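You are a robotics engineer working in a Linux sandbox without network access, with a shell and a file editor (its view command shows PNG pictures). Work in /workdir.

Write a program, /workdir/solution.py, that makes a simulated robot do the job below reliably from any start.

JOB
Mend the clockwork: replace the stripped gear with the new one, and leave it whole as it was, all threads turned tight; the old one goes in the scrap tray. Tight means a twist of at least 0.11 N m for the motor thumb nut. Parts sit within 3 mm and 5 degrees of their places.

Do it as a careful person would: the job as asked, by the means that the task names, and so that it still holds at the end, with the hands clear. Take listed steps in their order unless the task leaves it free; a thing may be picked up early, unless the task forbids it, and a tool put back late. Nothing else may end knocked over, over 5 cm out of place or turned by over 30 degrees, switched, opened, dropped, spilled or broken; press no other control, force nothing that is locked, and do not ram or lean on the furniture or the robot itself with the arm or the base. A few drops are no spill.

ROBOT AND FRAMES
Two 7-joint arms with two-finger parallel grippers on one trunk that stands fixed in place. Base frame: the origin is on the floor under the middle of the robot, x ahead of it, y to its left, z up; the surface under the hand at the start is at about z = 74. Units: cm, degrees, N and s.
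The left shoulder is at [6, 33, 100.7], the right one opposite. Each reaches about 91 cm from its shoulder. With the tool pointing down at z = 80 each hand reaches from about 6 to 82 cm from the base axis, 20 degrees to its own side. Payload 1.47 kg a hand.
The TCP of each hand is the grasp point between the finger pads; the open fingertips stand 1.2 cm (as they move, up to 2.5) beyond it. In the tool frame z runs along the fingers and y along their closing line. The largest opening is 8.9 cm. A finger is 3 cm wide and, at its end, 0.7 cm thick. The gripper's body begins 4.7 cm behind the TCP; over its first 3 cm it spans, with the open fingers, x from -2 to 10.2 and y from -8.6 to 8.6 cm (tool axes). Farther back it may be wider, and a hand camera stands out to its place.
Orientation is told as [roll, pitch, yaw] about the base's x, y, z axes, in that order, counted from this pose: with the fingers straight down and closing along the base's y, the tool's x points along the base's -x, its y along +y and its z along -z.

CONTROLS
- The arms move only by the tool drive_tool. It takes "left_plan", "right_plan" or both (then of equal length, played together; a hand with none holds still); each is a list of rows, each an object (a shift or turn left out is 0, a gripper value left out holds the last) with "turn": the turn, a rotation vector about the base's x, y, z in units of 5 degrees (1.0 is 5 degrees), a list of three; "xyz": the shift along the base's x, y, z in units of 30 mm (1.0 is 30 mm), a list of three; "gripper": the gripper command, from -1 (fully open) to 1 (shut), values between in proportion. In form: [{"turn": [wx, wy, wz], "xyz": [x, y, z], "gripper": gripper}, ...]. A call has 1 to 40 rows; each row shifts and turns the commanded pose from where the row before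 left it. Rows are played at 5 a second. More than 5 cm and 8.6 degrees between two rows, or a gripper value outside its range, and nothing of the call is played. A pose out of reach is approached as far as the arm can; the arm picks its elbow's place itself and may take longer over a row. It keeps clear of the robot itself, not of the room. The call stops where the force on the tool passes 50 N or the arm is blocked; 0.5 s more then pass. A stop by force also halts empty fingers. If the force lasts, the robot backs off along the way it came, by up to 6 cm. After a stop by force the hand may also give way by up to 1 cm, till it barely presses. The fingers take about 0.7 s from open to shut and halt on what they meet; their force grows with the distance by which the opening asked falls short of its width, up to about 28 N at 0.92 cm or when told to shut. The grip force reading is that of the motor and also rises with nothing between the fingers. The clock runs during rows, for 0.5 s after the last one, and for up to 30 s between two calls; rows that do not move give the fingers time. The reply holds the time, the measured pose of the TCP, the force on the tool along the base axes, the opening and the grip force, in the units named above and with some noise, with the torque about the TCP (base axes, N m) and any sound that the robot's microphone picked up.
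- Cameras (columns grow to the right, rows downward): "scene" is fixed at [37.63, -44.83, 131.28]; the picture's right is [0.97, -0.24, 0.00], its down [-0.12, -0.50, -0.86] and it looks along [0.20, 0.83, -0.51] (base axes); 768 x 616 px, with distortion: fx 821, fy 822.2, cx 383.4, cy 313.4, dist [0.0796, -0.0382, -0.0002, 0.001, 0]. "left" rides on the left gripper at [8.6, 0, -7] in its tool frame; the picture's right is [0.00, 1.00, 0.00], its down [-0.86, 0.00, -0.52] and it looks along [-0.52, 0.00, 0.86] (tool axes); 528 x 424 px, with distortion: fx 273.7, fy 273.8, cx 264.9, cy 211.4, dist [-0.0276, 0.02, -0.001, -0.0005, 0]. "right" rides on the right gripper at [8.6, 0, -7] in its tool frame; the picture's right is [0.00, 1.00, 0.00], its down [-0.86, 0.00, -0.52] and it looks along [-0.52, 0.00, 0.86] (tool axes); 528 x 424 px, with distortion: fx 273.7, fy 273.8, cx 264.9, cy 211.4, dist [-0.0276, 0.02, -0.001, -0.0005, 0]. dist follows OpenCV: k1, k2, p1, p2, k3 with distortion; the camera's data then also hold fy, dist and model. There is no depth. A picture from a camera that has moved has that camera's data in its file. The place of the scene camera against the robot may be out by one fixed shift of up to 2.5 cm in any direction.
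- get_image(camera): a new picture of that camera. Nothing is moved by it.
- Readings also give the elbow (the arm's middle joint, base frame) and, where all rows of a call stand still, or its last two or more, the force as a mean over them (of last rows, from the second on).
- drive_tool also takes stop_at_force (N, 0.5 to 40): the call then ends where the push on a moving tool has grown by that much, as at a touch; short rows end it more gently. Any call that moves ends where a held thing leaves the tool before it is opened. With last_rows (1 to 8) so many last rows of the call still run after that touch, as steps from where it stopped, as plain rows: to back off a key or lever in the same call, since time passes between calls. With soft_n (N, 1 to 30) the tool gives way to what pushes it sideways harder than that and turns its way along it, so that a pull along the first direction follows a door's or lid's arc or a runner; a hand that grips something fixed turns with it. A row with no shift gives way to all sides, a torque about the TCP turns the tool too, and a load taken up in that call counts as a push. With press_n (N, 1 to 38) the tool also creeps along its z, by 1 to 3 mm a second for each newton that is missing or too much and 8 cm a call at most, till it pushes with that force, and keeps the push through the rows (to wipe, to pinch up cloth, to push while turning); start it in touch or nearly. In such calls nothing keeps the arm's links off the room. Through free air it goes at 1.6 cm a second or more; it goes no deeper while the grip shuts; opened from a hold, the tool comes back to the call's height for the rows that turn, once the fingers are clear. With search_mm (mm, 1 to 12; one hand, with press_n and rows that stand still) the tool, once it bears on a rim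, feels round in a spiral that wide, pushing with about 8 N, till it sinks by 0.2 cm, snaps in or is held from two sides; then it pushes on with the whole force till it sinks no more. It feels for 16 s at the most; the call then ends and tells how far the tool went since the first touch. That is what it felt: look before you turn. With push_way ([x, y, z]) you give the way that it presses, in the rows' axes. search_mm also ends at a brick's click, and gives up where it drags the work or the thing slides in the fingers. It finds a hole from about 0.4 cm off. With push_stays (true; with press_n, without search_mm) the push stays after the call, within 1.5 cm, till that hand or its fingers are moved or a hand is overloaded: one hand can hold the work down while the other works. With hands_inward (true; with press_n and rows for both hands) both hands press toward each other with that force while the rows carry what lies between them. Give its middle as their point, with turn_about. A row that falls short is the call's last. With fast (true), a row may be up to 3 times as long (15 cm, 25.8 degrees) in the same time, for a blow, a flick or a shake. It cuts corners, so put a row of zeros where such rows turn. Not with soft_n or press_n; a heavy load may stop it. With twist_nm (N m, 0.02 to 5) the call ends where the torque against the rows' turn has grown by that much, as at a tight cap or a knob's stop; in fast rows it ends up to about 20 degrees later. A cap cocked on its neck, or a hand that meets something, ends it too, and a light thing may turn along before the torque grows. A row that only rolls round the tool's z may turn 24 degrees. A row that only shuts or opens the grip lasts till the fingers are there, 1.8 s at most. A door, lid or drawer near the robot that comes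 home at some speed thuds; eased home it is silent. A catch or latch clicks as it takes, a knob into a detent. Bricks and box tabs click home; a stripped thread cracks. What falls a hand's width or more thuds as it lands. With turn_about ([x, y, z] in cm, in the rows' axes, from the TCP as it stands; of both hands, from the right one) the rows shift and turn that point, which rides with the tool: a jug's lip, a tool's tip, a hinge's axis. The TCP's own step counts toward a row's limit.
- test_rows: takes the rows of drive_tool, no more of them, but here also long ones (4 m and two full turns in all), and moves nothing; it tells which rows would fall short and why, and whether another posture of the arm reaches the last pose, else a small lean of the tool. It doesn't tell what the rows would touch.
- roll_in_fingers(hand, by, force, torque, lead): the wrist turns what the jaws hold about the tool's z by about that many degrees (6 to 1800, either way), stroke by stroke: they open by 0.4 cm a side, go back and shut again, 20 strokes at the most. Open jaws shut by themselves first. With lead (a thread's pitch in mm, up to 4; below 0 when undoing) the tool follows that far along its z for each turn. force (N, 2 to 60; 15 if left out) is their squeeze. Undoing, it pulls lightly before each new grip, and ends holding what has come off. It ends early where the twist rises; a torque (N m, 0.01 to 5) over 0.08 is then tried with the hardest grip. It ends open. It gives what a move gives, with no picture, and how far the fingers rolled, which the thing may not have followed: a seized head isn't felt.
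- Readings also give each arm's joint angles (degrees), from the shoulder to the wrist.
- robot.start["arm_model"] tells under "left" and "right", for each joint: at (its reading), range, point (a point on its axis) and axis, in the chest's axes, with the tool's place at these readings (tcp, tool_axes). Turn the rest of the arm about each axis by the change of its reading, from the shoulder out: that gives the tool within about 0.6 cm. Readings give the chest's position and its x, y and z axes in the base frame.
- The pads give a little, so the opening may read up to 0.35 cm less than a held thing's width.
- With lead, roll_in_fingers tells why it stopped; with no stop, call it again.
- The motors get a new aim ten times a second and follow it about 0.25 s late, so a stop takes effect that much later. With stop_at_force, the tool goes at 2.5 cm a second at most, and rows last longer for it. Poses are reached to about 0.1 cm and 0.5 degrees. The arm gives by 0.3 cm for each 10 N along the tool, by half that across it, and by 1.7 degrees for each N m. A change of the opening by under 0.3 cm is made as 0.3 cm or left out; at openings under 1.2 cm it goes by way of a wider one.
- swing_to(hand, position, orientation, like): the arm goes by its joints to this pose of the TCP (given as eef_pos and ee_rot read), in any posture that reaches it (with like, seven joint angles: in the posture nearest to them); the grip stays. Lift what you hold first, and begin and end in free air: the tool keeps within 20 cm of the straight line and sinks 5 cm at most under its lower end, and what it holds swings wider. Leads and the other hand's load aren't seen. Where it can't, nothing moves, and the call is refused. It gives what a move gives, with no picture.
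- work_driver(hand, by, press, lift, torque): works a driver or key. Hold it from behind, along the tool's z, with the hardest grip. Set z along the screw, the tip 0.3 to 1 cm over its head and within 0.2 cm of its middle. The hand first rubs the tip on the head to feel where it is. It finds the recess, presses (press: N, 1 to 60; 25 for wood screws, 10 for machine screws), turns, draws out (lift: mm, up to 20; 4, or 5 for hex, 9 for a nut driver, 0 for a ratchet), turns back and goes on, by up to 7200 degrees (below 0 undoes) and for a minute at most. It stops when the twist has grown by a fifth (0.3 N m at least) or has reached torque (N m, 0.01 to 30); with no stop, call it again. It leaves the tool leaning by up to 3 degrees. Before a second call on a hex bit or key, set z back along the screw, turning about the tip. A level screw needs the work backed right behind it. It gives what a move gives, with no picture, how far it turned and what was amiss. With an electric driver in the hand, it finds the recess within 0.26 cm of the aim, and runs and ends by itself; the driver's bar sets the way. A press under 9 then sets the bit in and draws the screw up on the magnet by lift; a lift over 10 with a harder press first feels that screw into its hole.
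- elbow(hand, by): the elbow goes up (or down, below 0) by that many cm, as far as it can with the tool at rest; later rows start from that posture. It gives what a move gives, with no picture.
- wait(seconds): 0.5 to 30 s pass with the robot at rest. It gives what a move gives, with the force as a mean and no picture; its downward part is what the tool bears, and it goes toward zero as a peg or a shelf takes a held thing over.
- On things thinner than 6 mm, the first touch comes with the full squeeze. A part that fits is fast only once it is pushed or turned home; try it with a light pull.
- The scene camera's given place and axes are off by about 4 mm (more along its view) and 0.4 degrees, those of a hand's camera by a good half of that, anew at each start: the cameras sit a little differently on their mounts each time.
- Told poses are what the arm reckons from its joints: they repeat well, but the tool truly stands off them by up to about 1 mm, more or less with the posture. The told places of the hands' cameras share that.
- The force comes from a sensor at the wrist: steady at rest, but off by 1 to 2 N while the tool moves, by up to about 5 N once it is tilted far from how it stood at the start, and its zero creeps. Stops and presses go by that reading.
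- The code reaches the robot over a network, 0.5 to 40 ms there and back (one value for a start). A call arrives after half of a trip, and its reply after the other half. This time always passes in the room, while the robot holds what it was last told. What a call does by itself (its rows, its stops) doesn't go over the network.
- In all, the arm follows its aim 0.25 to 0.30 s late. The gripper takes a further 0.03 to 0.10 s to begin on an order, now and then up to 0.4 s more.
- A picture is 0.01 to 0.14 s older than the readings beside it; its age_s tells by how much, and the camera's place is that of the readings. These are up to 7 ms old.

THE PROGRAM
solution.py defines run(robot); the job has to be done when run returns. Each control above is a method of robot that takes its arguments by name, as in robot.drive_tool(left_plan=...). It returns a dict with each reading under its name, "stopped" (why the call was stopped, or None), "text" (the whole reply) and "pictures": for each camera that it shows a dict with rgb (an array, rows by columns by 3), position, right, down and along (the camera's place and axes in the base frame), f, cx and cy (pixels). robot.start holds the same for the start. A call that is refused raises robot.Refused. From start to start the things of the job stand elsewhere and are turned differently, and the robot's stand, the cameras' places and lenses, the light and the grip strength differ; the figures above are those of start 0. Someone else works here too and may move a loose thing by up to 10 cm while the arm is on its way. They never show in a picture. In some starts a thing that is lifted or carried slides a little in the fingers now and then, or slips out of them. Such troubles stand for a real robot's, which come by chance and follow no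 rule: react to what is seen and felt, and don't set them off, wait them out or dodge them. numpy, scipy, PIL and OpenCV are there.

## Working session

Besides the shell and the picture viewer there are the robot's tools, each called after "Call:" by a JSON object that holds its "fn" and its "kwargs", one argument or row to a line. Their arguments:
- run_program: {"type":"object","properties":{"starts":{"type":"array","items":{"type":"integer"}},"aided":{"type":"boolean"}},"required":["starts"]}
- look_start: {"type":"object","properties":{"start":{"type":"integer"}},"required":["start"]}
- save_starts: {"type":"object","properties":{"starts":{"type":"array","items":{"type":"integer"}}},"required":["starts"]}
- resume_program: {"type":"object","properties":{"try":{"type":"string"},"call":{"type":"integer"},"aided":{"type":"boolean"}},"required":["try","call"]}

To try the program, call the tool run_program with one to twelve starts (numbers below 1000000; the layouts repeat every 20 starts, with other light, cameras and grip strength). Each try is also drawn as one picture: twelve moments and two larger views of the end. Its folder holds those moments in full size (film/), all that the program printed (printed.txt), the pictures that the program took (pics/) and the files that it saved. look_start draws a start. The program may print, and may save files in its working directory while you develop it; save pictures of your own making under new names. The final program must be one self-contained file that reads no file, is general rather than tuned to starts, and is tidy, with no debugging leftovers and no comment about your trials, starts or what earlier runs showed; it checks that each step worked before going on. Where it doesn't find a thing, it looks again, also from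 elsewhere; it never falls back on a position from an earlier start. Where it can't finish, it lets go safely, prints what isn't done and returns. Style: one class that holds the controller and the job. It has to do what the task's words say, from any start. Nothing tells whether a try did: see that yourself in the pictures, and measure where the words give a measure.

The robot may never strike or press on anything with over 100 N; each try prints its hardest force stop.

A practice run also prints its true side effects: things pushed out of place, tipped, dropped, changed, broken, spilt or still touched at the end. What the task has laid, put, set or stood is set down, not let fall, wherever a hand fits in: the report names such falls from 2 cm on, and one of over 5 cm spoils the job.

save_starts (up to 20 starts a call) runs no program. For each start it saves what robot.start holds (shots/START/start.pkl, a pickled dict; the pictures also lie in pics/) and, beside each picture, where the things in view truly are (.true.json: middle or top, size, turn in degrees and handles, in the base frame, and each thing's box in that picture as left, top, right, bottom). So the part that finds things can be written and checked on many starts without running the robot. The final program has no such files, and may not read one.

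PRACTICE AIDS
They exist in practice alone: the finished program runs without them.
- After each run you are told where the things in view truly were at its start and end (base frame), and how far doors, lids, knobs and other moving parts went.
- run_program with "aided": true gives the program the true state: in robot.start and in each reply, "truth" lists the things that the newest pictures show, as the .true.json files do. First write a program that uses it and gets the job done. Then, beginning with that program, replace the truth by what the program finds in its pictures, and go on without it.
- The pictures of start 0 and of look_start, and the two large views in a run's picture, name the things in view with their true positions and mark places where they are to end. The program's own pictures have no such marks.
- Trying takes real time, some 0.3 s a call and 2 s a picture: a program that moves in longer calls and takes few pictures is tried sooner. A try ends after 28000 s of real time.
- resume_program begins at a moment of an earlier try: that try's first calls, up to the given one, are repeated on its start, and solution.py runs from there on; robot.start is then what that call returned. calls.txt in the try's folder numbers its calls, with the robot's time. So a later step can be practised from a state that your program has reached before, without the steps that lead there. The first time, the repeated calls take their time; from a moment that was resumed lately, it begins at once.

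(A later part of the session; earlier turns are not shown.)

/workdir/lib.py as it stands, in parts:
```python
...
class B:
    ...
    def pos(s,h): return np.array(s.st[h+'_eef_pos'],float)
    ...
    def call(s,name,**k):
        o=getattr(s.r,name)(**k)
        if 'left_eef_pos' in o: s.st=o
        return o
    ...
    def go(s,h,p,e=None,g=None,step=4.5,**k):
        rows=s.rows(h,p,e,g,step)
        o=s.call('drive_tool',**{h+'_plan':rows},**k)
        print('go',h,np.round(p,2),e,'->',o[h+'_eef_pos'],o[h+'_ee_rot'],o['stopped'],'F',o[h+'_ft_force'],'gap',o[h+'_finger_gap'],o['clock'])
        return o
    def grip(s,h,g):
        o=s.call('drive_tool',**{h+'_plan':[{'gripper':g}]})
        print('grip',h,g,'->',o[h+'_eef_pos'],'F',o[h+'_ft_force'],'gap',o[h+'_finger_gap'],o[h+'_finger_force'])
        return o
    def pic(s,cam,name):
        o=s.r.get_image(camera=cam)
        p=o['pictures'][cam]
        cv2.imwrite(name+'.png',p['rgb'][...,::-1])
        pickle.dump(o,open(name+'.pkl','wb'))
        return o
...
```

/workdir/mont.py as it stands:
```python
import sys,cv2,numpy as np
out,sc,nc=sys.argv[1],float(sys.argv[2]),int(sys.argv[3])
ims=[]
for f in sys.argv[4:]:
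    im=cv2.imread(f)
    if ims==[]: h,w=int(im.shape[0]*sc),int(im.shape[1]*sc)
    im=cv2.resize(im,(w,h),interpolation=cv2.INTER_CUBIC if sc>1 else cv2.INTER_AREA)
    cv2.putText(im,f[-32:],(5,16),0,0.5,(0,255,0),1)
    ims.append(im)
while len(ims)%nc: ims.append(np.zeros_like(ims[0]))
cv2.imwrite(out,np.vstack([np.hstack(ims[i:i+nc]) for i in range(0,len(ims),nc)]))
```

Call:
{"fn": "run_program", "kwargs": {
  "starts": [1],
  "aided": true
}}

```text
start 1: the program ran to its end; ended at 55 s after 49 calls; force stops 0; side effects: none; picture: runs/003_start1/film.png
truly, at the start (base frame, cm): red spring barrel middle [59.1, 14.2, 77.5], turned -90.0 degrees; steel double gear middle [55.3, 14.2, 78.5], turned -90.0 degrees; new gear middle [61.5, 32.0, 75.1], turned -127.0 degrees; green governor middle [55.3, 8.3, 79.0], turned -90.0 degrees; yellow motor cover middle [55.3, 11.6, 79.6], turned -90.0 degrees; motor winder middle [59.1, 14.2, 80.5], turned -90.0 degrees; motor thumb nut middle [55.3, 17.8, 80.8], turned -90.0 degrees; motor thumb nut middle [55.3, 5.4, 80.8], turned -90.0 degrees; stripped gear middle [55.3, 11.2, 78.8], turned -90.0 degrees; scrap tray top [47.0, 32.4, 74.4], turned 106.0 degrees; scrap tray middle [47.0, 32.4, 75.1], turned 106.0 degrees; motor base middle [55.3, 11.6, 77.7], turned -90.0 degrees; green boiler middle [45.8, -17.7, 76.3], turned -90.0 degrees; boiler collar middle [53.3, -14.5, 74.4], turned -90.0 degrees; red buffer beam middle [37.8, -14.0, 74.5], turned -90.0 degrees; red wheelset middle [62.3, -15.9, 76.6], turned -90.0 degrees
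truly, at the end (base frame, cm): red spring barrel middle [59.1, 14.2, 77.5], turned -90.0 degrees; steel double gear middle [55.3, 14.2, 78.5], turned -90.0 degrees; green governor middle [55.3, 8.3, 79.0], turned -90.0 degrees; yellow motor cover middle [55.3, 11.6, 79.6], turned -90.0 degrees; motor winder middle [59.1, 14.2, 80.5], turned -90.0 degrees; motor thumb nut middle [55.3, 5.4, 80.8], turned -90.0 degrees; stripped gear middle [55.3, 11.2, 78.8], turned -90.0 degrees; motor base middle [55.3, 11.6, 77.7], turned -90.0 degrees; clockwork leaflet middle [78.1, 4.8, 87.3], turned -93.0 degrees; boiler collar middle [53.3, -14.5, 74.4], turned -90.0 degrees; red wheelset middle [62.3, -15.9, 76.6], turned -90.0 degrees; green boiler middle [45.8, -17.7, 76.3], turned -90.0 degrees; boiler collar middle [53.3, -20.7, 74.4], turned -90.0 degrees; red buffer beam middle [37.8, -14.0, 74.5], turned -90.0 degrees; red wheelset middle [62.3, -21.5, 76.6], turned -90.0 degrees; wheel rack middle [62.3, -21.5, 74.4], turned -90.0 degrees
ommanded pose now lies on the row's line, as far along as the tool got F [0.2, -0.1, -0.2] gap 1.88 38.3
1.9 touch [39.97, 15.04, 76.54] [0.2, -0.1, -0.3] 1.88
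go left [40.  15.  77.5] [0, 0, -90] -> [40.04, 14.98, 77.53] [0.1, -0.1, -90.3] None F [-0.1, -0.1, -0.7] gap 1.88 40.0
grip left 0.7415730337078652 -> [40.05, 14.98, 77.53] F [-0.1, -0.2, -0.6] gap 1.09 0.0
go left [40.  15.  74.5] None -> [40.06, 14.97, 76.49] [0.0, -0.1, -90.3] stopped in row 9 (left hand): the force on the tool changed by as much as was asked; the commanded pose now lies on the row's line, as far along as the tool got F [0.3, 0.0, -0.2] gap 1.09 43.4
1.15 touch [40.04, 14.98, 76.49] [0.2, -0.1, -0.2] 1.09
go left [40.  15.  77.5] [0, 0, -90] -> [39.99, 15.0, 77.49] [-0.4, 0.1, -89.7] None F [-0.2, -0.1, -0.8] gap 1.09 45.2
grip left 1.0 -> [39.98, 15.0, 77.5] F [-0.1, -0.1, -0.6] gap 0.0 22.5
go left [40.  15.  74.5] None -> [40.02, 14.99, 76.43] [-0.4, 0.1, -89.7] stopped in row 10 (left hand): the force on the tool changed by as much as was asked; the commanded pose now lies on the row's line, as far along as the tool got F [0.0, 0.0, -0.5] gap 0.0 48.6
0 touch [40.02, 14.99, 76.43] [-0.1, 0.0, -0.6] 0.0
go left [40.  15.  77.5] [0, 0, -90] -> [39.95, 15.02, 77.48] [0.1, -0.1, -90.3] None F [0.0, 0.1, -0.8] gap 0.0 50.4
grip left 0.2134831460674158 -> [39.95, 15.02, 77.48] F [0.2, 0.0, -0.8] gap 3.47 0.0
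go left [40 15 88] [0, 0, -90] -> [39.98, 14.97, 88.06] [0.2, -0.1, -89.7] None F [0.1, 0.1, -0.3] gap 3.47 52.9
go left [55.3  5.4 88. ] [0, 0, -90] -> [55.39, 5.46, 87.99] [-0.2, 0.1, -90.1] None F [-0.3, 0.4, -0.5] gap 3.47 54.5
go left [55.3  5.4 85. ] [0, 0, -90] -> [55.26, 5.33, 85.01] [-0.1, 0.0, -90.1] None F [0.2, 0.3, -0.7] gap 3.47 55.4
clock: 55.4
left_eef_pos: [55.26, 5.33, 85.01]
left_ee_rot: [-0.1, 0.0, -90.1]
left_ft_force: [0.2, 0.3, -0.7]
left_ft_torque: [-0.03, 0.01, 0.0]
left_finger_gap: 3.47
left_finger_force: 0.1
left_joint angles: [-2.6, 30.7, 37.2, 102.4, -22.2, 54.5, 133.7]
left_elbow: [24.7, 30.7, 123.8]
right_eef_pos: [39.97, -24.96, 105.04]
right_ee_rot: [0.0, -0.1, 0.0]
right_ft_force: [0.4, -0.1, -0.2]
right_ft_torque: [0.02, 0.07, 0.0]
right_finger_gap: 8.88
right_finger_force: 0.1
right_joint angles: [17.5, -25.4, -3.4, 127.7, -1.5, 77.7, -165.2]
right_elbow: [-1.41, -35.69, 129.39]
left joints allow a turn about the tool's z of: [330.0, -50.0]
chest position: [0.01, -0.02, 100.7]
chest axes: [[1.0, 0.0, 0.0], [0.0, 1.0, 0.0], [0.0, 0.0, 1.0]]
```

```bash
cd /workdir/runs/003_start1; grep -E "touch|grip" printed.txt; python3 ../../mont.py ../../v/m1.png 1.2 3 f89.png f45.png f26.png f11.png b0.png b1.png
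```

```text
grip left -1.0 -> [40.01, 15.01, 78.02] F [0.0, 0.0, -0.4] gap 8.88 0.0
8.9 touch [40.0, 14.98, 75.23] [0.2, 0.0, -0.5] 8.88
grip left -0.348314606741573 -> [40.01, 15.02, 77.52] F [0.1, -0.1, -0.4] gap 5.99 0.1
6 touch [40.02, 14.99, 76.13] [0.2, 0.1, -0.4] 5.99
grip left -0.011235955056179803 -> [39.98, 15.04, 77.43] F [0.0, 0.0, -0.5] gap 4.48 0.0
4.5 touch [40.01, 15.04, 76.39] [-0.3, 0.1, -0.3] 4.48
grip left 0.1460674157303371 -> [40.0, 14.95, 77.52] F [0.1, -0.3, -0.7] gap 3.81 0.2
3.8 touch [40.02, 14.94, 76.46] [0.0, 0.0, 0.1] 3.81
grip left 0.4157303370786517 -> [39.99, 15.04, 77.49] F [0.2, 0.0, -0.6] gap 2.6 0.1
2.6 touch [39.97, 15.03, 76.51] [0.0, 0.2, -0.3] 2.6
grip left 0.5730337078651686 -> [39.97, 15.05, 77.53] F [0.2, -0.1, -0.6] gap 1.88 0.1
1.9 touch [39.97, 15.04, 76.54] [0.2, -0.1, -0.3] 1.88
grip left 0.7415730337078652 -> [40.05, 14.98, 77.53] F [-0.1, -0.2, -0.6] gap 1.09 0.0
1.15 touch [40.04, 14.98, 76.49] [0.2, -0.1, -0.2] 1.09
grip left 1.0 -> [39.98, 15.0, 77.5] F [-0.1, -0.1, -0.6] gap 0.0 22.5
0 touch [40.02, 14.99, 76.43] [-0.1, 0.0, -0.6] 0.0
grip left 0.2134831460674158 -> [39.95, 15.02, 77.48] F [0.2, 0.0, -0.8] gap 3.47 0.0
```

View /workdir/v/m1.png

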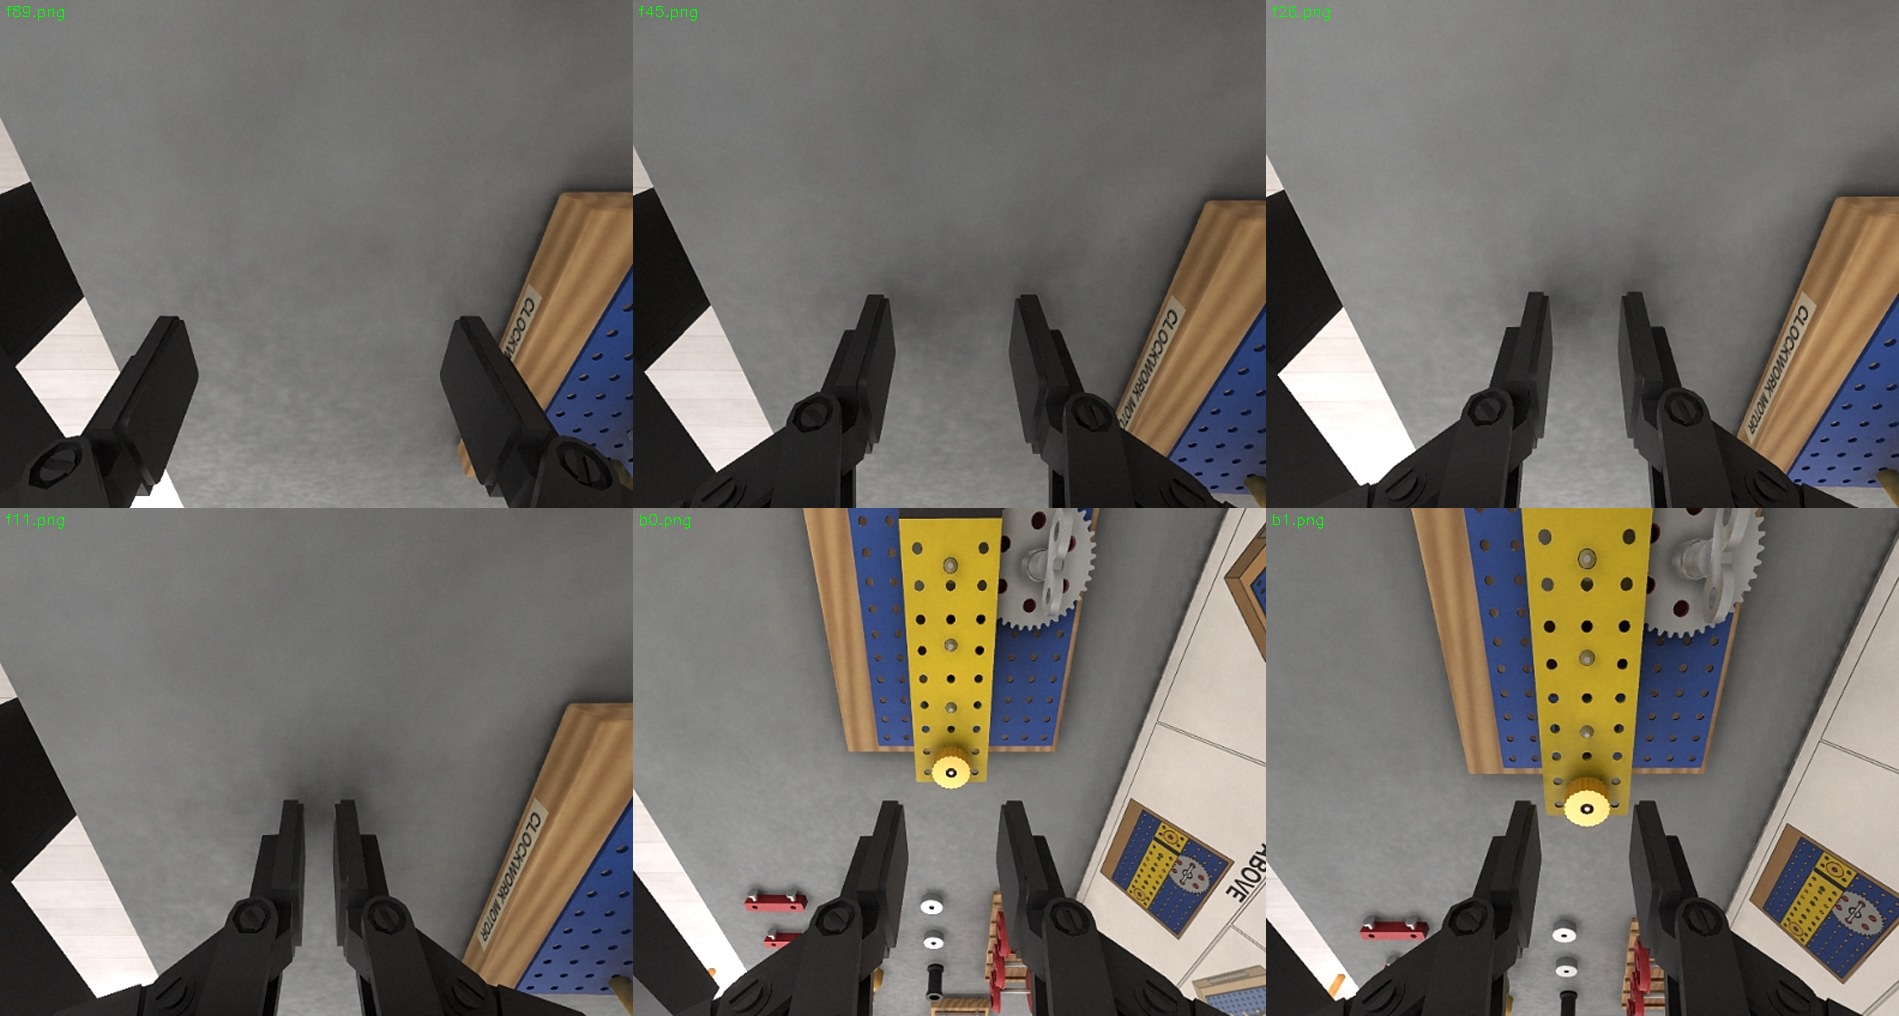

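```bash
cd /workdir; cat >> lib.py <<'EOF'
def tr(o,names):
    for t in o.get('truth',[]):
        if t['name'] in names: print('   T',t['name'],t.get('centre'),t['yaw'],t.get('tilt'),t.get('foot_top_z'))
def short(o,h='left'):
    skip=('right_' if h=='left' else 'left_','chest',h+'_elbow')
    print('  | '+' ; '.join(l for l in o['text'].split('\n') if not l.startswith(skip)))
def G(gap): return 1-2*gap/8.9
EOF
cat > ex3.py <<'EOF'
def run(robot):
    b=B(robot)
    N=('motor thumb nut','motor base','yellow motor cover')
    b.go('left',[55.3,5.4,82.9],[0,0,-90],step=1)
    b.pic('left','c0')
    o=b.grip('left',1); short(o)
    b.pic('left','c1')
    for i in range(8):
        o=b.call('roll_in_fingers',hand='left',by=-180,force=30,lead=-1.0); short(o)
        o=b.pic('left','d%d'%i); tr(o,N)
EOF
cat lib.py ex3.py > solution.py
```

```text
(no output)
```

Call:
{"fn": "resume_program", "kwargs": {
  "try": "runs/003_start1",
  "call": 49,
  "aided": true
}}

```text
start 1: the program ran to its end; ended at 226 s after 20 calls; force stops 0; side effects: none; picture: runs/004_start1/film.png
truly, at the start (base frame, cm): red spring barrel middle [59.1, 14.2, 77.5], turned -90.0 degrees; steel double gear middle [55.3, 14.2, 78.5], turned -90.0 degrees; new gear middle [61.5, 32.0, 75.1], turned -127.0 degrees; green governor middle [55.3, 8.3, 79.0], turned -90.0 degrees; yellow motor cover middle [55.3, 11.6, 79.6], turned -90.0 degrees; motor winder middle [59.1, 14.2, 80.5], turned -90.0 degrees; motor thumb nut middle [55.3, 17.8, 80.8], turned -90.0 degrees; motor thumb nut middle [55.3, 5.4, 80.8], turned -90.0 degrees; stripped gear middle [55.3, 11.2, 78.8], turned -90.0 degrees; scrap tray top [47.0, 32.4, 74.4], turned 106.0 degrees; scrap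 tray middle [47.0, 32.4, 75.1], turned 106.0 degrees; motor base middle [55.3, 11.6, 77.7], turned -90.0 degrees; green boiler middle [45.8, -17.7, 76.3], turned -90.0 degrees; boiler collar middle [53.3, -14.5, 74.4], turned -90.0 degrees; red buffer beam middle [37.8, -14.0, 74.5], turned -90.0 degrees; red wheelset middle [62.3, -15.9, 76.6], turned -90.0 degrees
truly, at the end (base frame, cm): red spring barrel middle [59.1, 14.2, 77.5], turned -90.0 degrees; steel double gear middle [55.3, 14.2, 78.5], turned -90.0 degrees; new gear middle [61.5, 32.0, 75.1], turned -127.0 degrees; green governor middle [55.3, 8.3, 79.0], turned -90.0 degrees; yellow motor cover middle [55.3, 11.6, 79.6], turned -90.0 degrees; motor winder middle [59.1, 14.2, 80.5], turned -90.0 degrees; motor thumb nut middle [55.3, 17.8, 80.8], turned -90.0 degrees; motor thumb nut middle [55.3, 5.4, 81.1], turned -91.0 degrees; stripped gear middle [55.3, 11.2, 78.8], turned -90.0 degrees; scrap tray top [47.0, 32.4, 74.4], turned 106.0 degrees; motor base middle [55.3, 11.6, 77.7], turned -90.0 degrees; boiler collar middle [53.3, -14.5, 74.4], turned -90.0 degrees; clockwork leaflet middle [78.1, 4.8, 87.3], turned -93.0 degrees; red wheelset middle [62.3, -15.9, 76.6], turned -90.0 degrees; green boiler middle [45.8, -17.7, 76.3], turned -90.0 degrees; boiler collar middle [53.3, -20.7, 74.4], turned -90.0 degrees
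 0 [80.1, 81.4]
   T motor thumb nut [55.3, 5.4, 80.9] -90.0 0 [80.3, 81.6]
   T motor base [55.3, 11.6, 77.7] -90.0 0 [74.0, 81.4]
  | clock: 151.5 ; left_eef_pos: [55.25, 5.44, 82.98] ; left_ee_rot: [0.6, -0.2, -88.9] ; left_ft_force: [0.0, -0.2, -0.5] ; left_mean force: [-0.08, -0.13, -0.5] ; left_ft_torque: [0.02, -0.02, 0.0] ; left_finger_gap: 2.88 ; left_finger_force: 0.1 ; left_joint angles: [28.7, 26.6, 0.6, 105.0, -0.5, 47.8, 120.7] ; fingers rolled: -180.0 ; strokes: 2
   T yellow motor cover [55.3, 11.6, 79.6] -90.0 0 [79.1, 80.1]
   T motor thumb nut [55.3, 17.8, 80.8] -90.0 0 [80.1, 81.4]
   T motor thumb nut [55.3, 5.4, 81.0] 90.0 0 [80.3, 81.6]
   T motor base [55.3, 11.6, 77.7] -90.0 0 [74.0, 81.4]
  | clock: 169.5 ; left_eef_pos: [55.27, 5.33, 83.01] ; left_ee_rot: [0.4, -0.5, -28.9] ; left_ft_force: [0.0, 0.1, -0.5] ; left_mean force: [-0.06, 0.12, -0.42] ; left_ft_torque: [-0.01, -0.01, 0.0] ; left_finger_gap: 2.88 ; left_finger_force: 0.0 ; left_joint angles: [40.6, 27.4, -12.5, 104.6, 7.1, 48.4, 175.8] ; fingers rolled: -180.0 ; strokes: 2
   T yellow motor cover [55.3, 11.6, 79.6] -90.0 0 [79.1, 80.1]
   T motor thumb nut [55.3, 17.8, 80.8] -90.0 0 [80.1, 81.4]
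   T motor thumb nut [55.2, 5.4, 81.0] -90.0 0 [80.4, 81.7]
   T motor base [55.3, 11.6, 77.7] -90.0 0 [74.0, 81.4]
  | clock: 197.6 ; left_eef_pos: [55.18, 5.38, 83.1] ; left_ee_rot: [0.7, 0.0, -28.9] ; left_ft_force: [0.1, 0.1, -0.6] ; left_mean force: [0.04, 0.06, -0.52] ; left_ft_torque: [-0.02, 0.0, 0.0] ; left_finger_gap: 2.88 ; left_finger_force: 0.1 ; left_joint angles: [59.2, 31.6, -34.1, 103.6, 21.2, 51.4, 166.7] ; fingers rolled: -180.0 ; strokes: 3
   T yellow motor cover [55.3, 11.6, 79.6] -90.0 0 [79.1, 80.1]
   T motor thumb nut [55.3, 17.8, 80.8] -90.0 0 [80.1, 81.4]
   T motor thumb nut [55.3, 5.4, 81.0] 89.0 0 [80.4, 81.7]
   T motor base [55.3, 11.6, 77.7] -90.0 0 [74.0, 81.4]
  | clock: 225.7 ; left_eef_pos: [55.26, 5.35, 83.11] ; left_ee_rot: [0.3, 0.1, -28.9] ; left_ft_force: [0.0, 0.0, -0.3] ; left_mean force: [-0.08, -0.09, -0.3] ; left_ft_torque: [0.01, -0.01, 0.0] ; left_finger_gap: 2.88 ; left_finger_force: 0.0 ; left_joint angles: [58.7, 31.7, -33.8, 103.1, 21.4, 51.8, 166.4] ; fingers rolled: -180.0 ; strokes: 3
   T yellow motor cover [55.3, 11.6, 79.6] -90.0 0 [79.1, 80.1]
   T motor thumb nut [55.3, 17.8, 80.8] -90.0 0 [80.1, 81.4]
   T motor thumb nut [55.3, 5.4, 81.1] -91.0 0 [80.4, 81.7]
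   T motor base [55.3, 11.6, 77.7] -90.0 0 [74.0, 81.4]
```

```bash
cd /workdir/runs/004_start1; grep -vE "cover|17.8, 80.8|motor base" printed.txt | head -16; python3 - <<'EOF'
import cv2,numpy as np
ims=[cv2.resize(cv2.imread(f'{n}.png')[190:330,195:335],None,fx=3,fy=3,interpolation=cv2.INTER_CUBIC) for n in ('c0','c1','d0','d1','d2','d4','d6','d7')]
cv2.imwrite('../../v/z.png',np.vstack([np.hstack(ims[:4]),np.hstack(ims[4:])]))
EOF
```

```text
go left [55.3  5.4 82.9] [0, 0, -90] -> [55.32, 5.45, 82.87] [-0.1, 0.0, -90.2] None F [0.2, -0.2, -0.4] gap 3.47 56.6
grip left 1 -> [55.3, 5.45, 82.86] F [0.6, -0.2, -0.3] gap 1.88 27.8
  | clock: 57.6 ; left_eef_pos: [55.3, 5.45, 82.86] ; left_ee_rot: [0.0, 0.0, -89.7] ; left_ft_force: [0.6, -0.2, -0.3] ; left_mean force: [0.09, 0.01, -0.21] ; left_ft_torque: [-0.02, 0.04, 0.02] ; left_finger_gap: 1.88 ; left_finger_force: 27.8 ; left_joint angles: [-1.8, 32.4, 35.7, 103.4, -23.5, 51.8, 134.8] ; left joints allow a turn about the tool's z of: [330.0, -50.0]
  | clock: 75.7 ; left_eef_pos: [55.31, 5.34, 82.87] ; left_ee_rot: [0.1, -0.1, -89.7] ; left_ft_force: [0.1, 0.0, -0.5] ; left_mean force: [0.06, 0.05, -0.44] ; left_ft_torque: [0.01, 0.01, 0.01] ; left_finger_gap: 2.88 ; left_finger_force: 0.1 ; left_joint angles: [8.0, 29.5, 24.2, 103.8, -15.2, 49.8, 129.6] ; fingers rolled: -180.0 ; strokes: 2
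   T motor thumb nut [55.3, 5.4, 80.8] 90.0 0 [80.2, 81.5]
  | clock: 94.1 ; left_eef_pos: [55.32, 5.53, 82.91] ; left_ee_rot: [0.3, -0.3, -89.1] ; left_ft_force: [0.1, 0.0, -0.4] ; left_mean force: [0.01, 0.06, -0.42] ; left_ft_torque: [0.0, 0.01, 0.0] ; left_finger_gap: 2.88 ; left_finger_force: 0.1 ; left_joint angles: [15.3, 27.8, 15.5, 104.5, -9.4, 48.6, 126.2] ; fingers rolled: -180.0 ; strokes: 2
   T motor thumb nut [55.3, 5.4, 80.8] -90.0 0 [80.2, 81.5]
  | clock: 113.3 ; left_eef_pos: [55.3, 5.4, 82.91] ; left_ee_rot: [0.6, -0.3, -89.1] ; left_ft_force: [0.1, -0.2, -0.4] ; left_mean force: [0.02, -0.15, -0.51] ; left_ft_torque: [0.02, 0.0, 0.01] ; left_finger_gap: 2.88 ; left_finger_force: 0.1 ; left_joint angles: [21.2, 27.1, 9.0, 104.8, -5.6, 47.9, 123.9] ; fingers rolled: -180.0 ; strokes: 2
   T motor thumb nut [55.3, 5.4, 80.9] 90.0 0 [80.2, 81.5]
  | clock: 132.4 ; left_eef_pos: [55.26, 5.4, 82.95] ; left_ee_rot: [0.4, -0.3, -89.0] ; left_ft_force: [0.1, 0.1, -0.1] ; left_mean force: [0.09, -0.01, -0.15] ; left_ft_torque: [0.01, 0.01, 0.01] ; left_finger_gap: 2.88 ; left_finger_force: 0.1 ; left_joint angles: [25.5, 26.9, 4.2, 104.8, -2.5, 48.0, 122.0] ; fingers rolled: -180.0 ; strokes: 2
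   T motor thumb nut [55.3, 5.4, 80.9] -90.0 0 [80.3, 81.6]
  | clock: 151.5 ; left_eef_pos: [55.25, 5.44, 82.98] ; left_ee_rot: [0.6, -0.2, -88.9] ; left_ft_force: [0.0, -0.2, -0.5] ; left_mean force: [-0.08, -0.13, -0.5] ; left_ft_torque: [0.02, -0.02, 0.0] ; left_finger_gap: 2.88 ; left_finger_force: 0.1 ; left_joint angles: [28.7, 26.6, 0.6, 105.0, -0.5, 47.8, 120.7] ; fingers rolled: -180.0 ; strokes: 2
   T motor thumb nut [55.3, 5.4, 81.0] 90.0 0 [80.3, 81.6]
  | clock: 169.5 ; left_eef_pos: [55.27, 5.33, 83.01] ; left_ee_rot: [0.4, -0.5, -28.9] ; left_ft_force: [0.0, 0.1, -0.5] ; left_mean force: [-0.06, 0.12, -0.42] ; left_ft_torque: [-0.01, -0.01, 0.0] ; left_finger_gap: 2.88 ; left_finger_force: 0.0 ; left_joint angles: [40.6, 27.4, -12.5, 104.6, 7.1, 48.4, 175.8] ; fingers rolled: -180.0 ; strokes: 2
   T motor thumb nut [55.2, 5.4, 81.0] -90.0 0 [80.4, 81.7]
  | clock: 197.6 ; left_eef_pos: [55.18, 5.38, 83.1] ; left_ee_rot: [0.7, 0.0, -28.9] ; left_ft_force: [0.1, 0.1, -0.6] ; left_mean force: [0.04, 0.06, -0.52] ; left_ft_torque: [-0.02, 0.0, 0.0] ; left_finger_gap: 2.88 ; left_finger_force: 0.1 ; left_joint angles: [59.2, 31.6, -34.1, 103.6, 21.2, 51.4, 166.7] ; fingers rolled: -180.0 ; strokes: 3
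```

View /workdir/v/z.png

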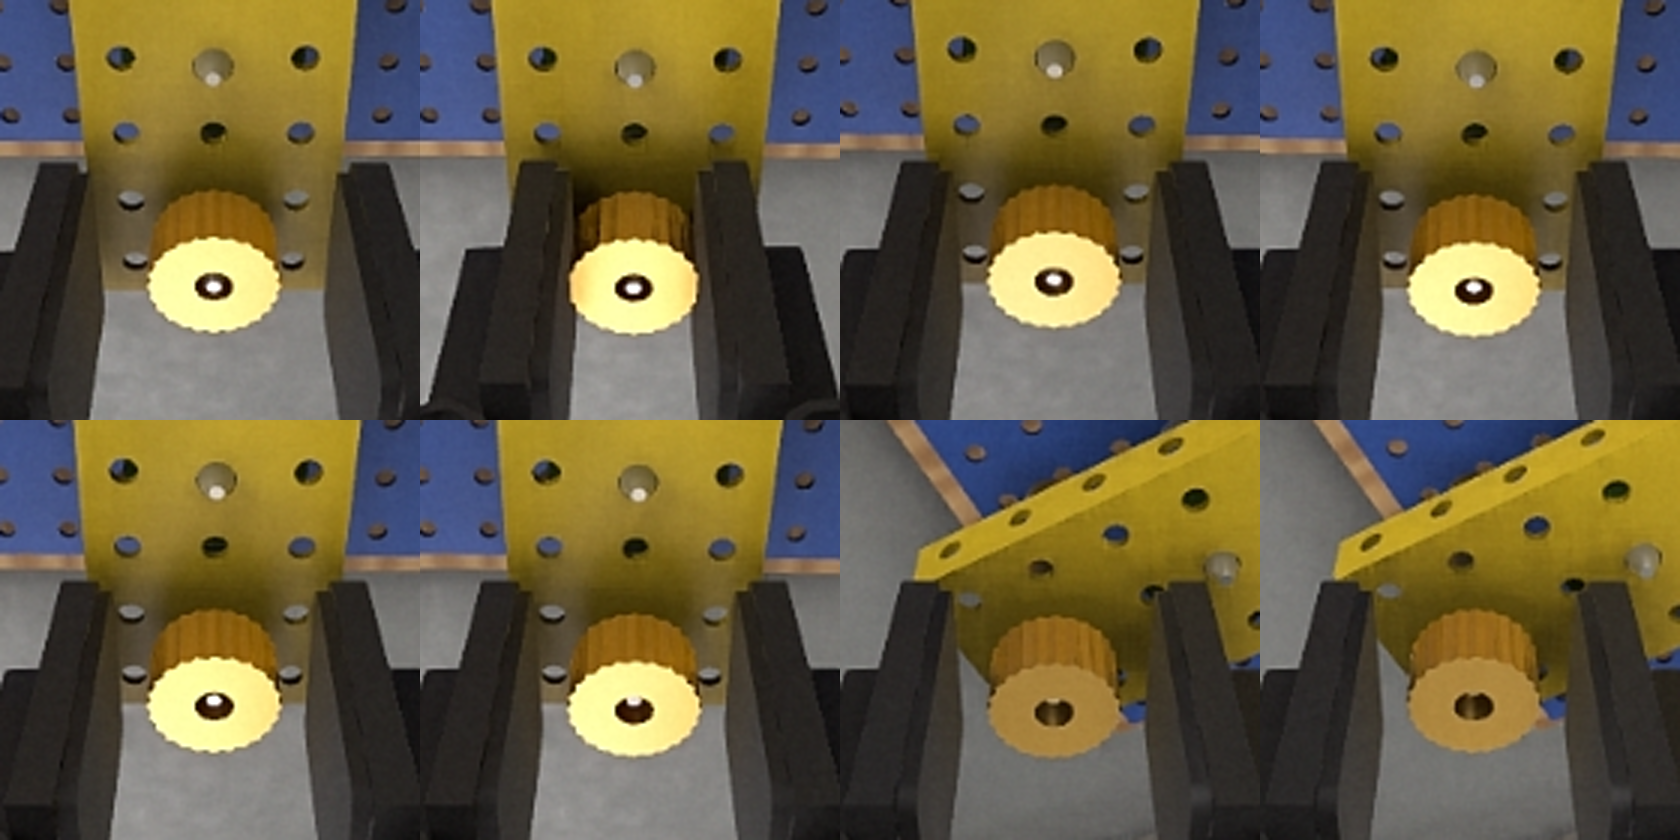

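```bash
cd /workdir; tail -3 runs/004_start1/calls.txt; cat > ex3.py <<'EOF'
def run(robot):
    b=B(robot)
    N=('motor thumb nut',)
    b.go('left',[55.3,5.4,83.2],[0,0,-140])
    for i in range(5):
        o=b.call('roll_in_fingers',hand='left',by=-720,force=15,lead=-0.8); short(o)
        o2=b.pic('left','d%d'%i); tr(o2,N)
        if o['left_finger_gap']<2.2: break
    print(o.keys())
    p=b.pos('left')
    b.go('left',p+[0,0,3],None,step=0.5)
    o2=b.pic('left','e0'); tr(o2,N)
EOF
cat lib.py ex3.py > solution.py
```

```text
67 197.7 s get_image
68 225.7 s roll_in_fingers
69 225.7 s get_image
```

Call:
{"fn": "resume_program", "kwargs": {
  "try": "runs/004_start1",
  "call": 69,
  "aided": true
}}

```text
start 1: the program ran to its end; ended at 300 s after 7 calls; force stops 0; side effects: motor nut1 is still touched; picture: runs/005_start1/film.png
truly, at the start (base frame, cm): red spring barrel middle [59.1, 14.2, 77.5], turned -90.0 degrees; steel double gear middle [55.3, 14.2, 78.5], turned -90.0 degrees; new gear middle [61.5, 32.0, 75.1], turned -127.0 degrees; green governor middle [55.3, 8.3, 79.0], turned -90.0 degrees; yellow motor cover middle [55.3, 11.6, 79.6], turned -90.0 degrees; motor winder middle [59.1, 14.2, 80.5], turned -90.0 degrees; motor thumb nut middle [55.3, 17.8, 80.8], turned -90.0 degrees; motor thumb nut middle [55.3, 5.4, 80.8], turned -90.0 degrees; stripped gear middle [55.3, 11.2, 78.8], turned -90.0 degrees; scrap tray top [47.0, 32.4, 74.4], turned 106.0 degrees; scrap tray middle [47.0, 32.4, 75.1], turned 106.0 degrees; motor base middle [55.3, 11.6, 77.7], turned -90.0 degrees; green boiler middle [45.8, -17.7, 76.3], turned -90.0 degrees; boiler collar middle [53.3, -14.5, 74.4], turned -90.0 degrees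; red buffer beam middle [37.8, -14.0, 74.5], turned -90.0 degrees; red wheelset middle [62.3, -15.9, 76.6], turned -90.0 degrees
truly, at the end (base frame, cm): red spring barrel middle [59.1, 14.2, 77.5], turned -90.0 degrees; steel double gear middle [55.3, 14.2, 78.5], turned -90.0 degrees; new gear middle [61.5, 32.0, 75.1], turned -127.0 degrees; green governor middle [55.3, 8.3, 79.0], turned -90.0 degrees; yellow motor cover middle [55.3, 11.6, 79.6], turned -90.0 degrees; motor winder middle [59.1, 14.1, 80.5], turned -90.0 degrees; motor thumb nut middle [55.3, 17.8, 80.8], turned -90.0 degrees; motor thumb nut middle [55.3, 5.3, 84.8], turned 26.0 degrees; stripped gear middle [55.3, 11.2, 78.8], turned -90.0 degrees; scrap tray top [47.0, 32.4, 74.4], turned 106.0 degrees; motor base middle [55.3, 11.6, 77.7], turned -90.0 degrees; clockwork leaflet middle [78.1, 4.8, 87.3], turned -93.0 degrees; boiler collar middle [53.3, -14.5, 74.4], turned -90.0 degrees; red wheelset middle [62.3, -15.9, 76.6], turned -90.0 degrees; green boiler middle [45.8, -17.7, 76.3], turned -90.0 degrees; boiler collar middle [53.3, -20.7, 74.4], turned -90.0 degrees
go left [55.3  5.4 83.2] [0, 0, -140] -> [55.25, 5.31, 83.29] [0.1, 0.2, -140.2] None F [0.1, 0.0, -0.6] gap 2.88 229.1
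  | clock: 290.2 ; left_eef_pos: [55.26, 5.33, 83.5] ; left_ee_rot: [-0.6, 0.1, -140.4] ; left_ft_force: [0.0, 0.0, -0.5] ; left_mean force: [-0.12, 0.0, -0.54] ; left_ft_torque: [0.0, 0.0, 0.0] ; left_finger_gap: 2.88 ; left_finger_force: 0.0 ; left_joint angles: [37.7, 27.3, -9.4, 103.3, 5.1, 50.4, 65.6] ; fingers rolled: -720.0 ; strokes: 6
   T motor thumb nut [55.3, 17.8, 80.8] -90.0 0 [80.1, 81.4]
   T motor thumb nut [55.3, 5.4, 81.2] -95.0 0 [80.6, 81.9]
  | clock: 298.3 ; left_eef_pos: [55.25, 5.37, 84.0] ; left_ee_rot: [0.2, 0.3, -20.3] ; left_ft_force: [-0.3, 0.0, -0.9] ; left_ft_torque: [-0.02, -0.04, 0.0] ; left_finger_gap: 1.85 ; left_finger_force: 27.4 ; left_joint angles: [58.4, 30.8, -33.6, 102.7, 20.6, 53.1, 175.5] ; fingers rolled: -120.0 ; strokes: 2 ; stopped: it has come off its thread and is still held
   T motor thumb nut [55.3, 17.8, 80.8] -90.0 0 [80.1, 81.4]
   T motor thumb nut [55.2, 5.4, 81.8] 26.0 1 [81.1, 82.4]
dict_keys(['stopped', 'text', 'clock', 'left_eef_pos', 'left_ee_rot', 'left_ft_force', 'left_ft_torque', 'left_finger_gap', 'left_finger_force', 'left_joint angles', 'left_elbow', 'right_eef_pos', 'right_ee_rot', 'right_ft_force', 'right_ft_torque', 'right_finger_gap', 'right_finger_force', 'right_joint angles', 'right_elbow', 'chest position', 'chest axes', 'fingers rolled', 'strokes', 'truth', 'pictures'])
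go left [55.25  5.37 87.  ] None -> [55.31, 5.3, 87.07] [0.2, 0.3, -20.4] None F [-0.4, 0.1, -0.8] gap 1.85 300.1
   T motor thumb nut [55.3, 17.8, 80.8] -90.0 0 [80.1, 81.4]
   T motor thumb nut [55.3, 5.3, 84.8] 26.0 1 [84.1, 85.5]
```

```bash
cd /workdir; cat runs/005_start1/printed.txt | grep -v "17.8, 80.8"
```

```text
go left [55.3  5.4 83.2] [0, 0, -140] -> [55.25, 5.31, 83.29] [0.1, 0.2, -140.2] None F [0.1, 0.0, -0.6] gap 2.88 229.1
  | clock: 290.2 ; left_eef_pos: [55.26, 5.33, 83.5] ; left_ee_rot: [-0.6, 0.1, -140.4] ; left_ft_force: [0.0, 0.0, -0.5] ; left_mean force: [-0.12, 0.0, -0.54] ; left_ft_torque: [0.0, 0.0, 0.0] ; left_finger_gap: 2.88 ; left_finger_force: 0.0 ; left_joint angles: [37.7, 27.3, -9.4, 103.3, 5.1, 50.4, 65.6] ; fingers rolled: -720.0 ; strokes: 6
   T motor thumb nut [55.3, 5.4, 81.2] -95.0 0 [80.6, 81.9]
  | clock: 298.3 ; left_eef_pos: [55.25, 5.37, 84.0] ; left_ee_rot: [0.2, 0.3, -20.3] ; left_ft_force: [-0.3, 0.0, -0.9] ; left_ft_torque: [-0.02, -0.04, 0.0] ; left_finger_gap: 1.85 ; left_finger_force: 27.4 ; left_joint angles: [58.4, 30.8, -33.6, 102.7, 20.6, 53.1, 175.5] ; fingers rolled: -120.0 ; strokes: 2 ; stopped: it has come off its thread and is still held
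   T motor thumb nut [55.2, 5.4, 81.8] 26.0 1 [81.1, 82.4]
dict_keys(['stopped', 'text', 'clock', 'left_eef_pos', 'left_ee_rot', 'left_ft_force', 'left_ft_torque', 'left_finger_gap', 'left_finger_force', 'left_joint angles', 'left_elbow', 'right_eef_pos', 'right_ee_rot', 'right_ft_force', 'right_ft_torque', 'right_finger_gap', 'right_finger_force', 'right_joint angles', 'right_elbow', 'chest position', 'chest axes', 'fingers rolled', 'strokes', 'truth', 'pictures'])
go left [55.25  5.37 87.  ] None -> [55.31, 5.3, 87.07] [0.2, 0.3, -20.4] None F [-0.4, 0.1, -0.8] gap 1.85 300.1
   T motor thumb nut [55.3, 5.3, 84.8] 26.0 1 [84.1, 85.5]
```

```bash
cd /workdir; cat > ortho.py <<'EOF'
import numpy as np,cv2,pickle
def proj(p,X):
    R=np.array([p['right'],p['down'],p['along']],float)
    c=(X-np.array(p['position']))@R.T
    z=np.maximum(c[...,2],1e-3); x=c[...,0]/z; y=c[...,1]/z
    k1,k2,p1,p2,k3=p['dist']; r=x*x+y*y; d=1+k1*r+k2*r*r+k3*r**3
    u=p['cx']+p['f']*(x*d+2*p1*x*y+p2*(r+2*x*x)); v=p['cy']+p['fy']*(y*d+p1*(r+2*y*y)+2*p2*x*y)
    bad=(c[...,2]<1)|(r>2.5)
    return np.where(bad,-10,u),np.where(bad,-10,v)
def ortho(p,z,x0,x1,y0,y1,res):
    xs=np.arange(x1,x0,-res); ys=np.arange(y1,y0,-res)
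    X=np.stack(np.broadcast_arrays(xs[:,None],ys[None,:],z),-1).astype(float)
    u,v=proj(p,X)
    return cv2.remap(np.ascontiguousarray(p['rgb']),u.astype('f4'),v.astype('f4'),cv2.INTER_LINEAR)
EOF
python3 - <<'EOF'
import json,pickle,numpy as np,cv2
from ortho import *
ims=[]
for i in range(20):
    T=[t for c in ('scene','right','left') for t in json.load(open(f'shots/{i}/pics/000_{c}.true.json'))['things']]
    m=[t for t in T if t['name']=='stripped gear'][0]['centre']
    s=pickle.load(open(f'shots/{i}/start.pkl','rb'))
    print(i,set((t['name'],tuple(t['centre']),t['yaw']) for t in T if 'leaf' in t['name']),{k:np.round(s['pictures']['left'][k],3).tolist() for k in ('f','fy','cx','cy','dist')},s['pictures']['left']['rgb'].shape)
    a=ortho(s['pictures']['scene'],74,m[0]-35,m[0]+25,m[1]-35,m[1]+40,0.2)
    b=ortho(s['pictures']['left'],74,m[0]-35,m[0]+25,m[1]-35,m[1]+40,0.2)
    im=b[:300,:375].copy()
    for k in (10,15): cv2.line(im,(0,125-5*k),(375,125-5*k),(0,255,0),1)
    cv2.putText(im,str(i),(5,20),0,0.7,(0,255,0),2)
    ims.append(im[...,::-1])
cv2.imwrite('v/z.png',np.vstack([np.hstack(ims[r*5:r*5+5]) for r in range(4)]))
EOF
```

```text
0 set() {'f': 273.7, 'fy': 273.8, 'cx': 264.9, 'cy': 211.4, 'dist': [-0.028, 0.02, -0.001, -0.0, 0.0]} (424, 528, 3)
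1 set() {'f': 273.7, 'fy': 273.8, 'cx': 264.9, 'cy': 211.4, 'dist': [-0.028, 0.02, -0.001, -0.0, 0.0]} (424, 528, 3)
2 set() {'f': 273.7, 'fy': 273.8, 'cx': 264.9, 'cy': 211.4, 'dist': [-0.028, 0.02, -0.001, -0.0, 0.0]} (424, 528, 3)
3 set() {'f': 273.7, 'fy': 273.8, 'cx': 264.9, 'cy': 211.4, 'dist': [-0.028, 0.02, -0.001, -0.0, 0.0]} (424, 528, 3)
4 set() {'f': 273.7, 'fy': 273.8, 'cx': 264.9, 'cy': 211.4, 'dist': [-0.028, 0.02, -0.001, -0.0, 0.0]} (424, 528, 3)
5 set() {'f': 273.7, 'fy': 273.8, 'cx': 264.9, 'cy': 211.4, 'dist': [-0.028, 0.02, -0.001, -0.0, 0.0]} (424, 528, 3)
6 set() {'f': 273.7, 'fy': 273.8, 'cx': 264.9, 'cy': 211.4, 'dist': [-0.028, 0.02, -0.001, -0.0, 0.0]} (424, 528, 3)
7 set() {'f': 273.7, 'fy': 273.8, 'cx': 264.9, 'cy': 211.4, 'dist': [-0.028, 0.02, -0.001, -0.0, 0.0]} (424, 528, 3)
8 set() {'f': 273.7, 'fy': 273.8, 'cx': 264.9, 'cy': 211.4, 'dist': [-0.028, 0.02, -0.001, -0.0, 0.0]} (424, 528, 3)
9 {('clockwork leaflet', (70.3, -1.5, 87.3), -90.0)} {'f': 273.7, 'fy': 273.8, 'cx': 264.9, 'cy': 211.4, 'dist': [-0.028, 0.02, -0.001, -0.0, 0.0]} (424, 528, 3)
10 set() {'f': 273.7, 'fy': 273.8, 'cx': 264.9, 'cy': 211.4, 'dist': [-0.028, 0.02, -0.001, -0.0, 0.0]} (424, 528, 3)
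11 set() {'f': 273.7, 'fy': 273.8, 'cx': 264.9, 'cy': 211.4, 'dist': [-0.028, 0.02, -0.001, -0.0, 0.0]} (424, 528, 3)
12 set() {'f': 273.7, 'fy': 273.8, 'cx': 264.9, 'cy': 211.4, 'dist': [-0.028, 0.02, -0.001, -0.0, 0.0]} (424, 528, 3)
13 set() {'f': 273.7, 'fy': 273.8, 'cx': 264.9, 'cy': 211.4, 'dist': [-0.028, 0.02, -0.001, -0.0, 0.0]} (424, 528, 3)
14 set() {'f': 273.7, 'fy': 273.8, 'cx': 264.9, 'cy': 211.4, 'dist': [-0.028, 0.02, -0.001, -0.0, 0.0]} (424, 528, 3)
15 set() {'f': 273.7, 'fy': 273.8, 'cx': 264.9, 'cy': 211.4, 'dist': [-0.028, 0.02, -0.001, -0.0, 0.0]} (424, 528, 3)
16 {('clockwork leaflet', (66.4, 13.3, 87.3), -94.0)} {'f': 273.7, 'fy': 273.8, 'cx': 264.9, 'cy': 211.4, 'dist': [-0.028, 0.02, -0.001, -0.0, 0.0]} (424, 528, 3)
17 set() {'f': 273.7, 'fy': 273.8, 'cx': 264.9, 'cy': 211.4, 'dist': [-0.028, 0.02, -0.001, -0.0, 0.0]} (424, 528, 3)
18 set() {'f': 273.7, 'fy': 273.8, 'cx': 264.9, 'cy': 211.4, 'dist': [-0.028, 0.02, -0.001, -0.0, 0.0]} (424, 528, 3)
19 {('clockwork leaflet', (65.9, 20.7, 87.3), -87.0)} {'f': 273.7, 'fy': 273.8, 'cx': 264.9, 'cy': 211.4, 'dist': [-0.028, 0.02, -0.001, -0.0, 0.0]} (424, 528, 3)
```

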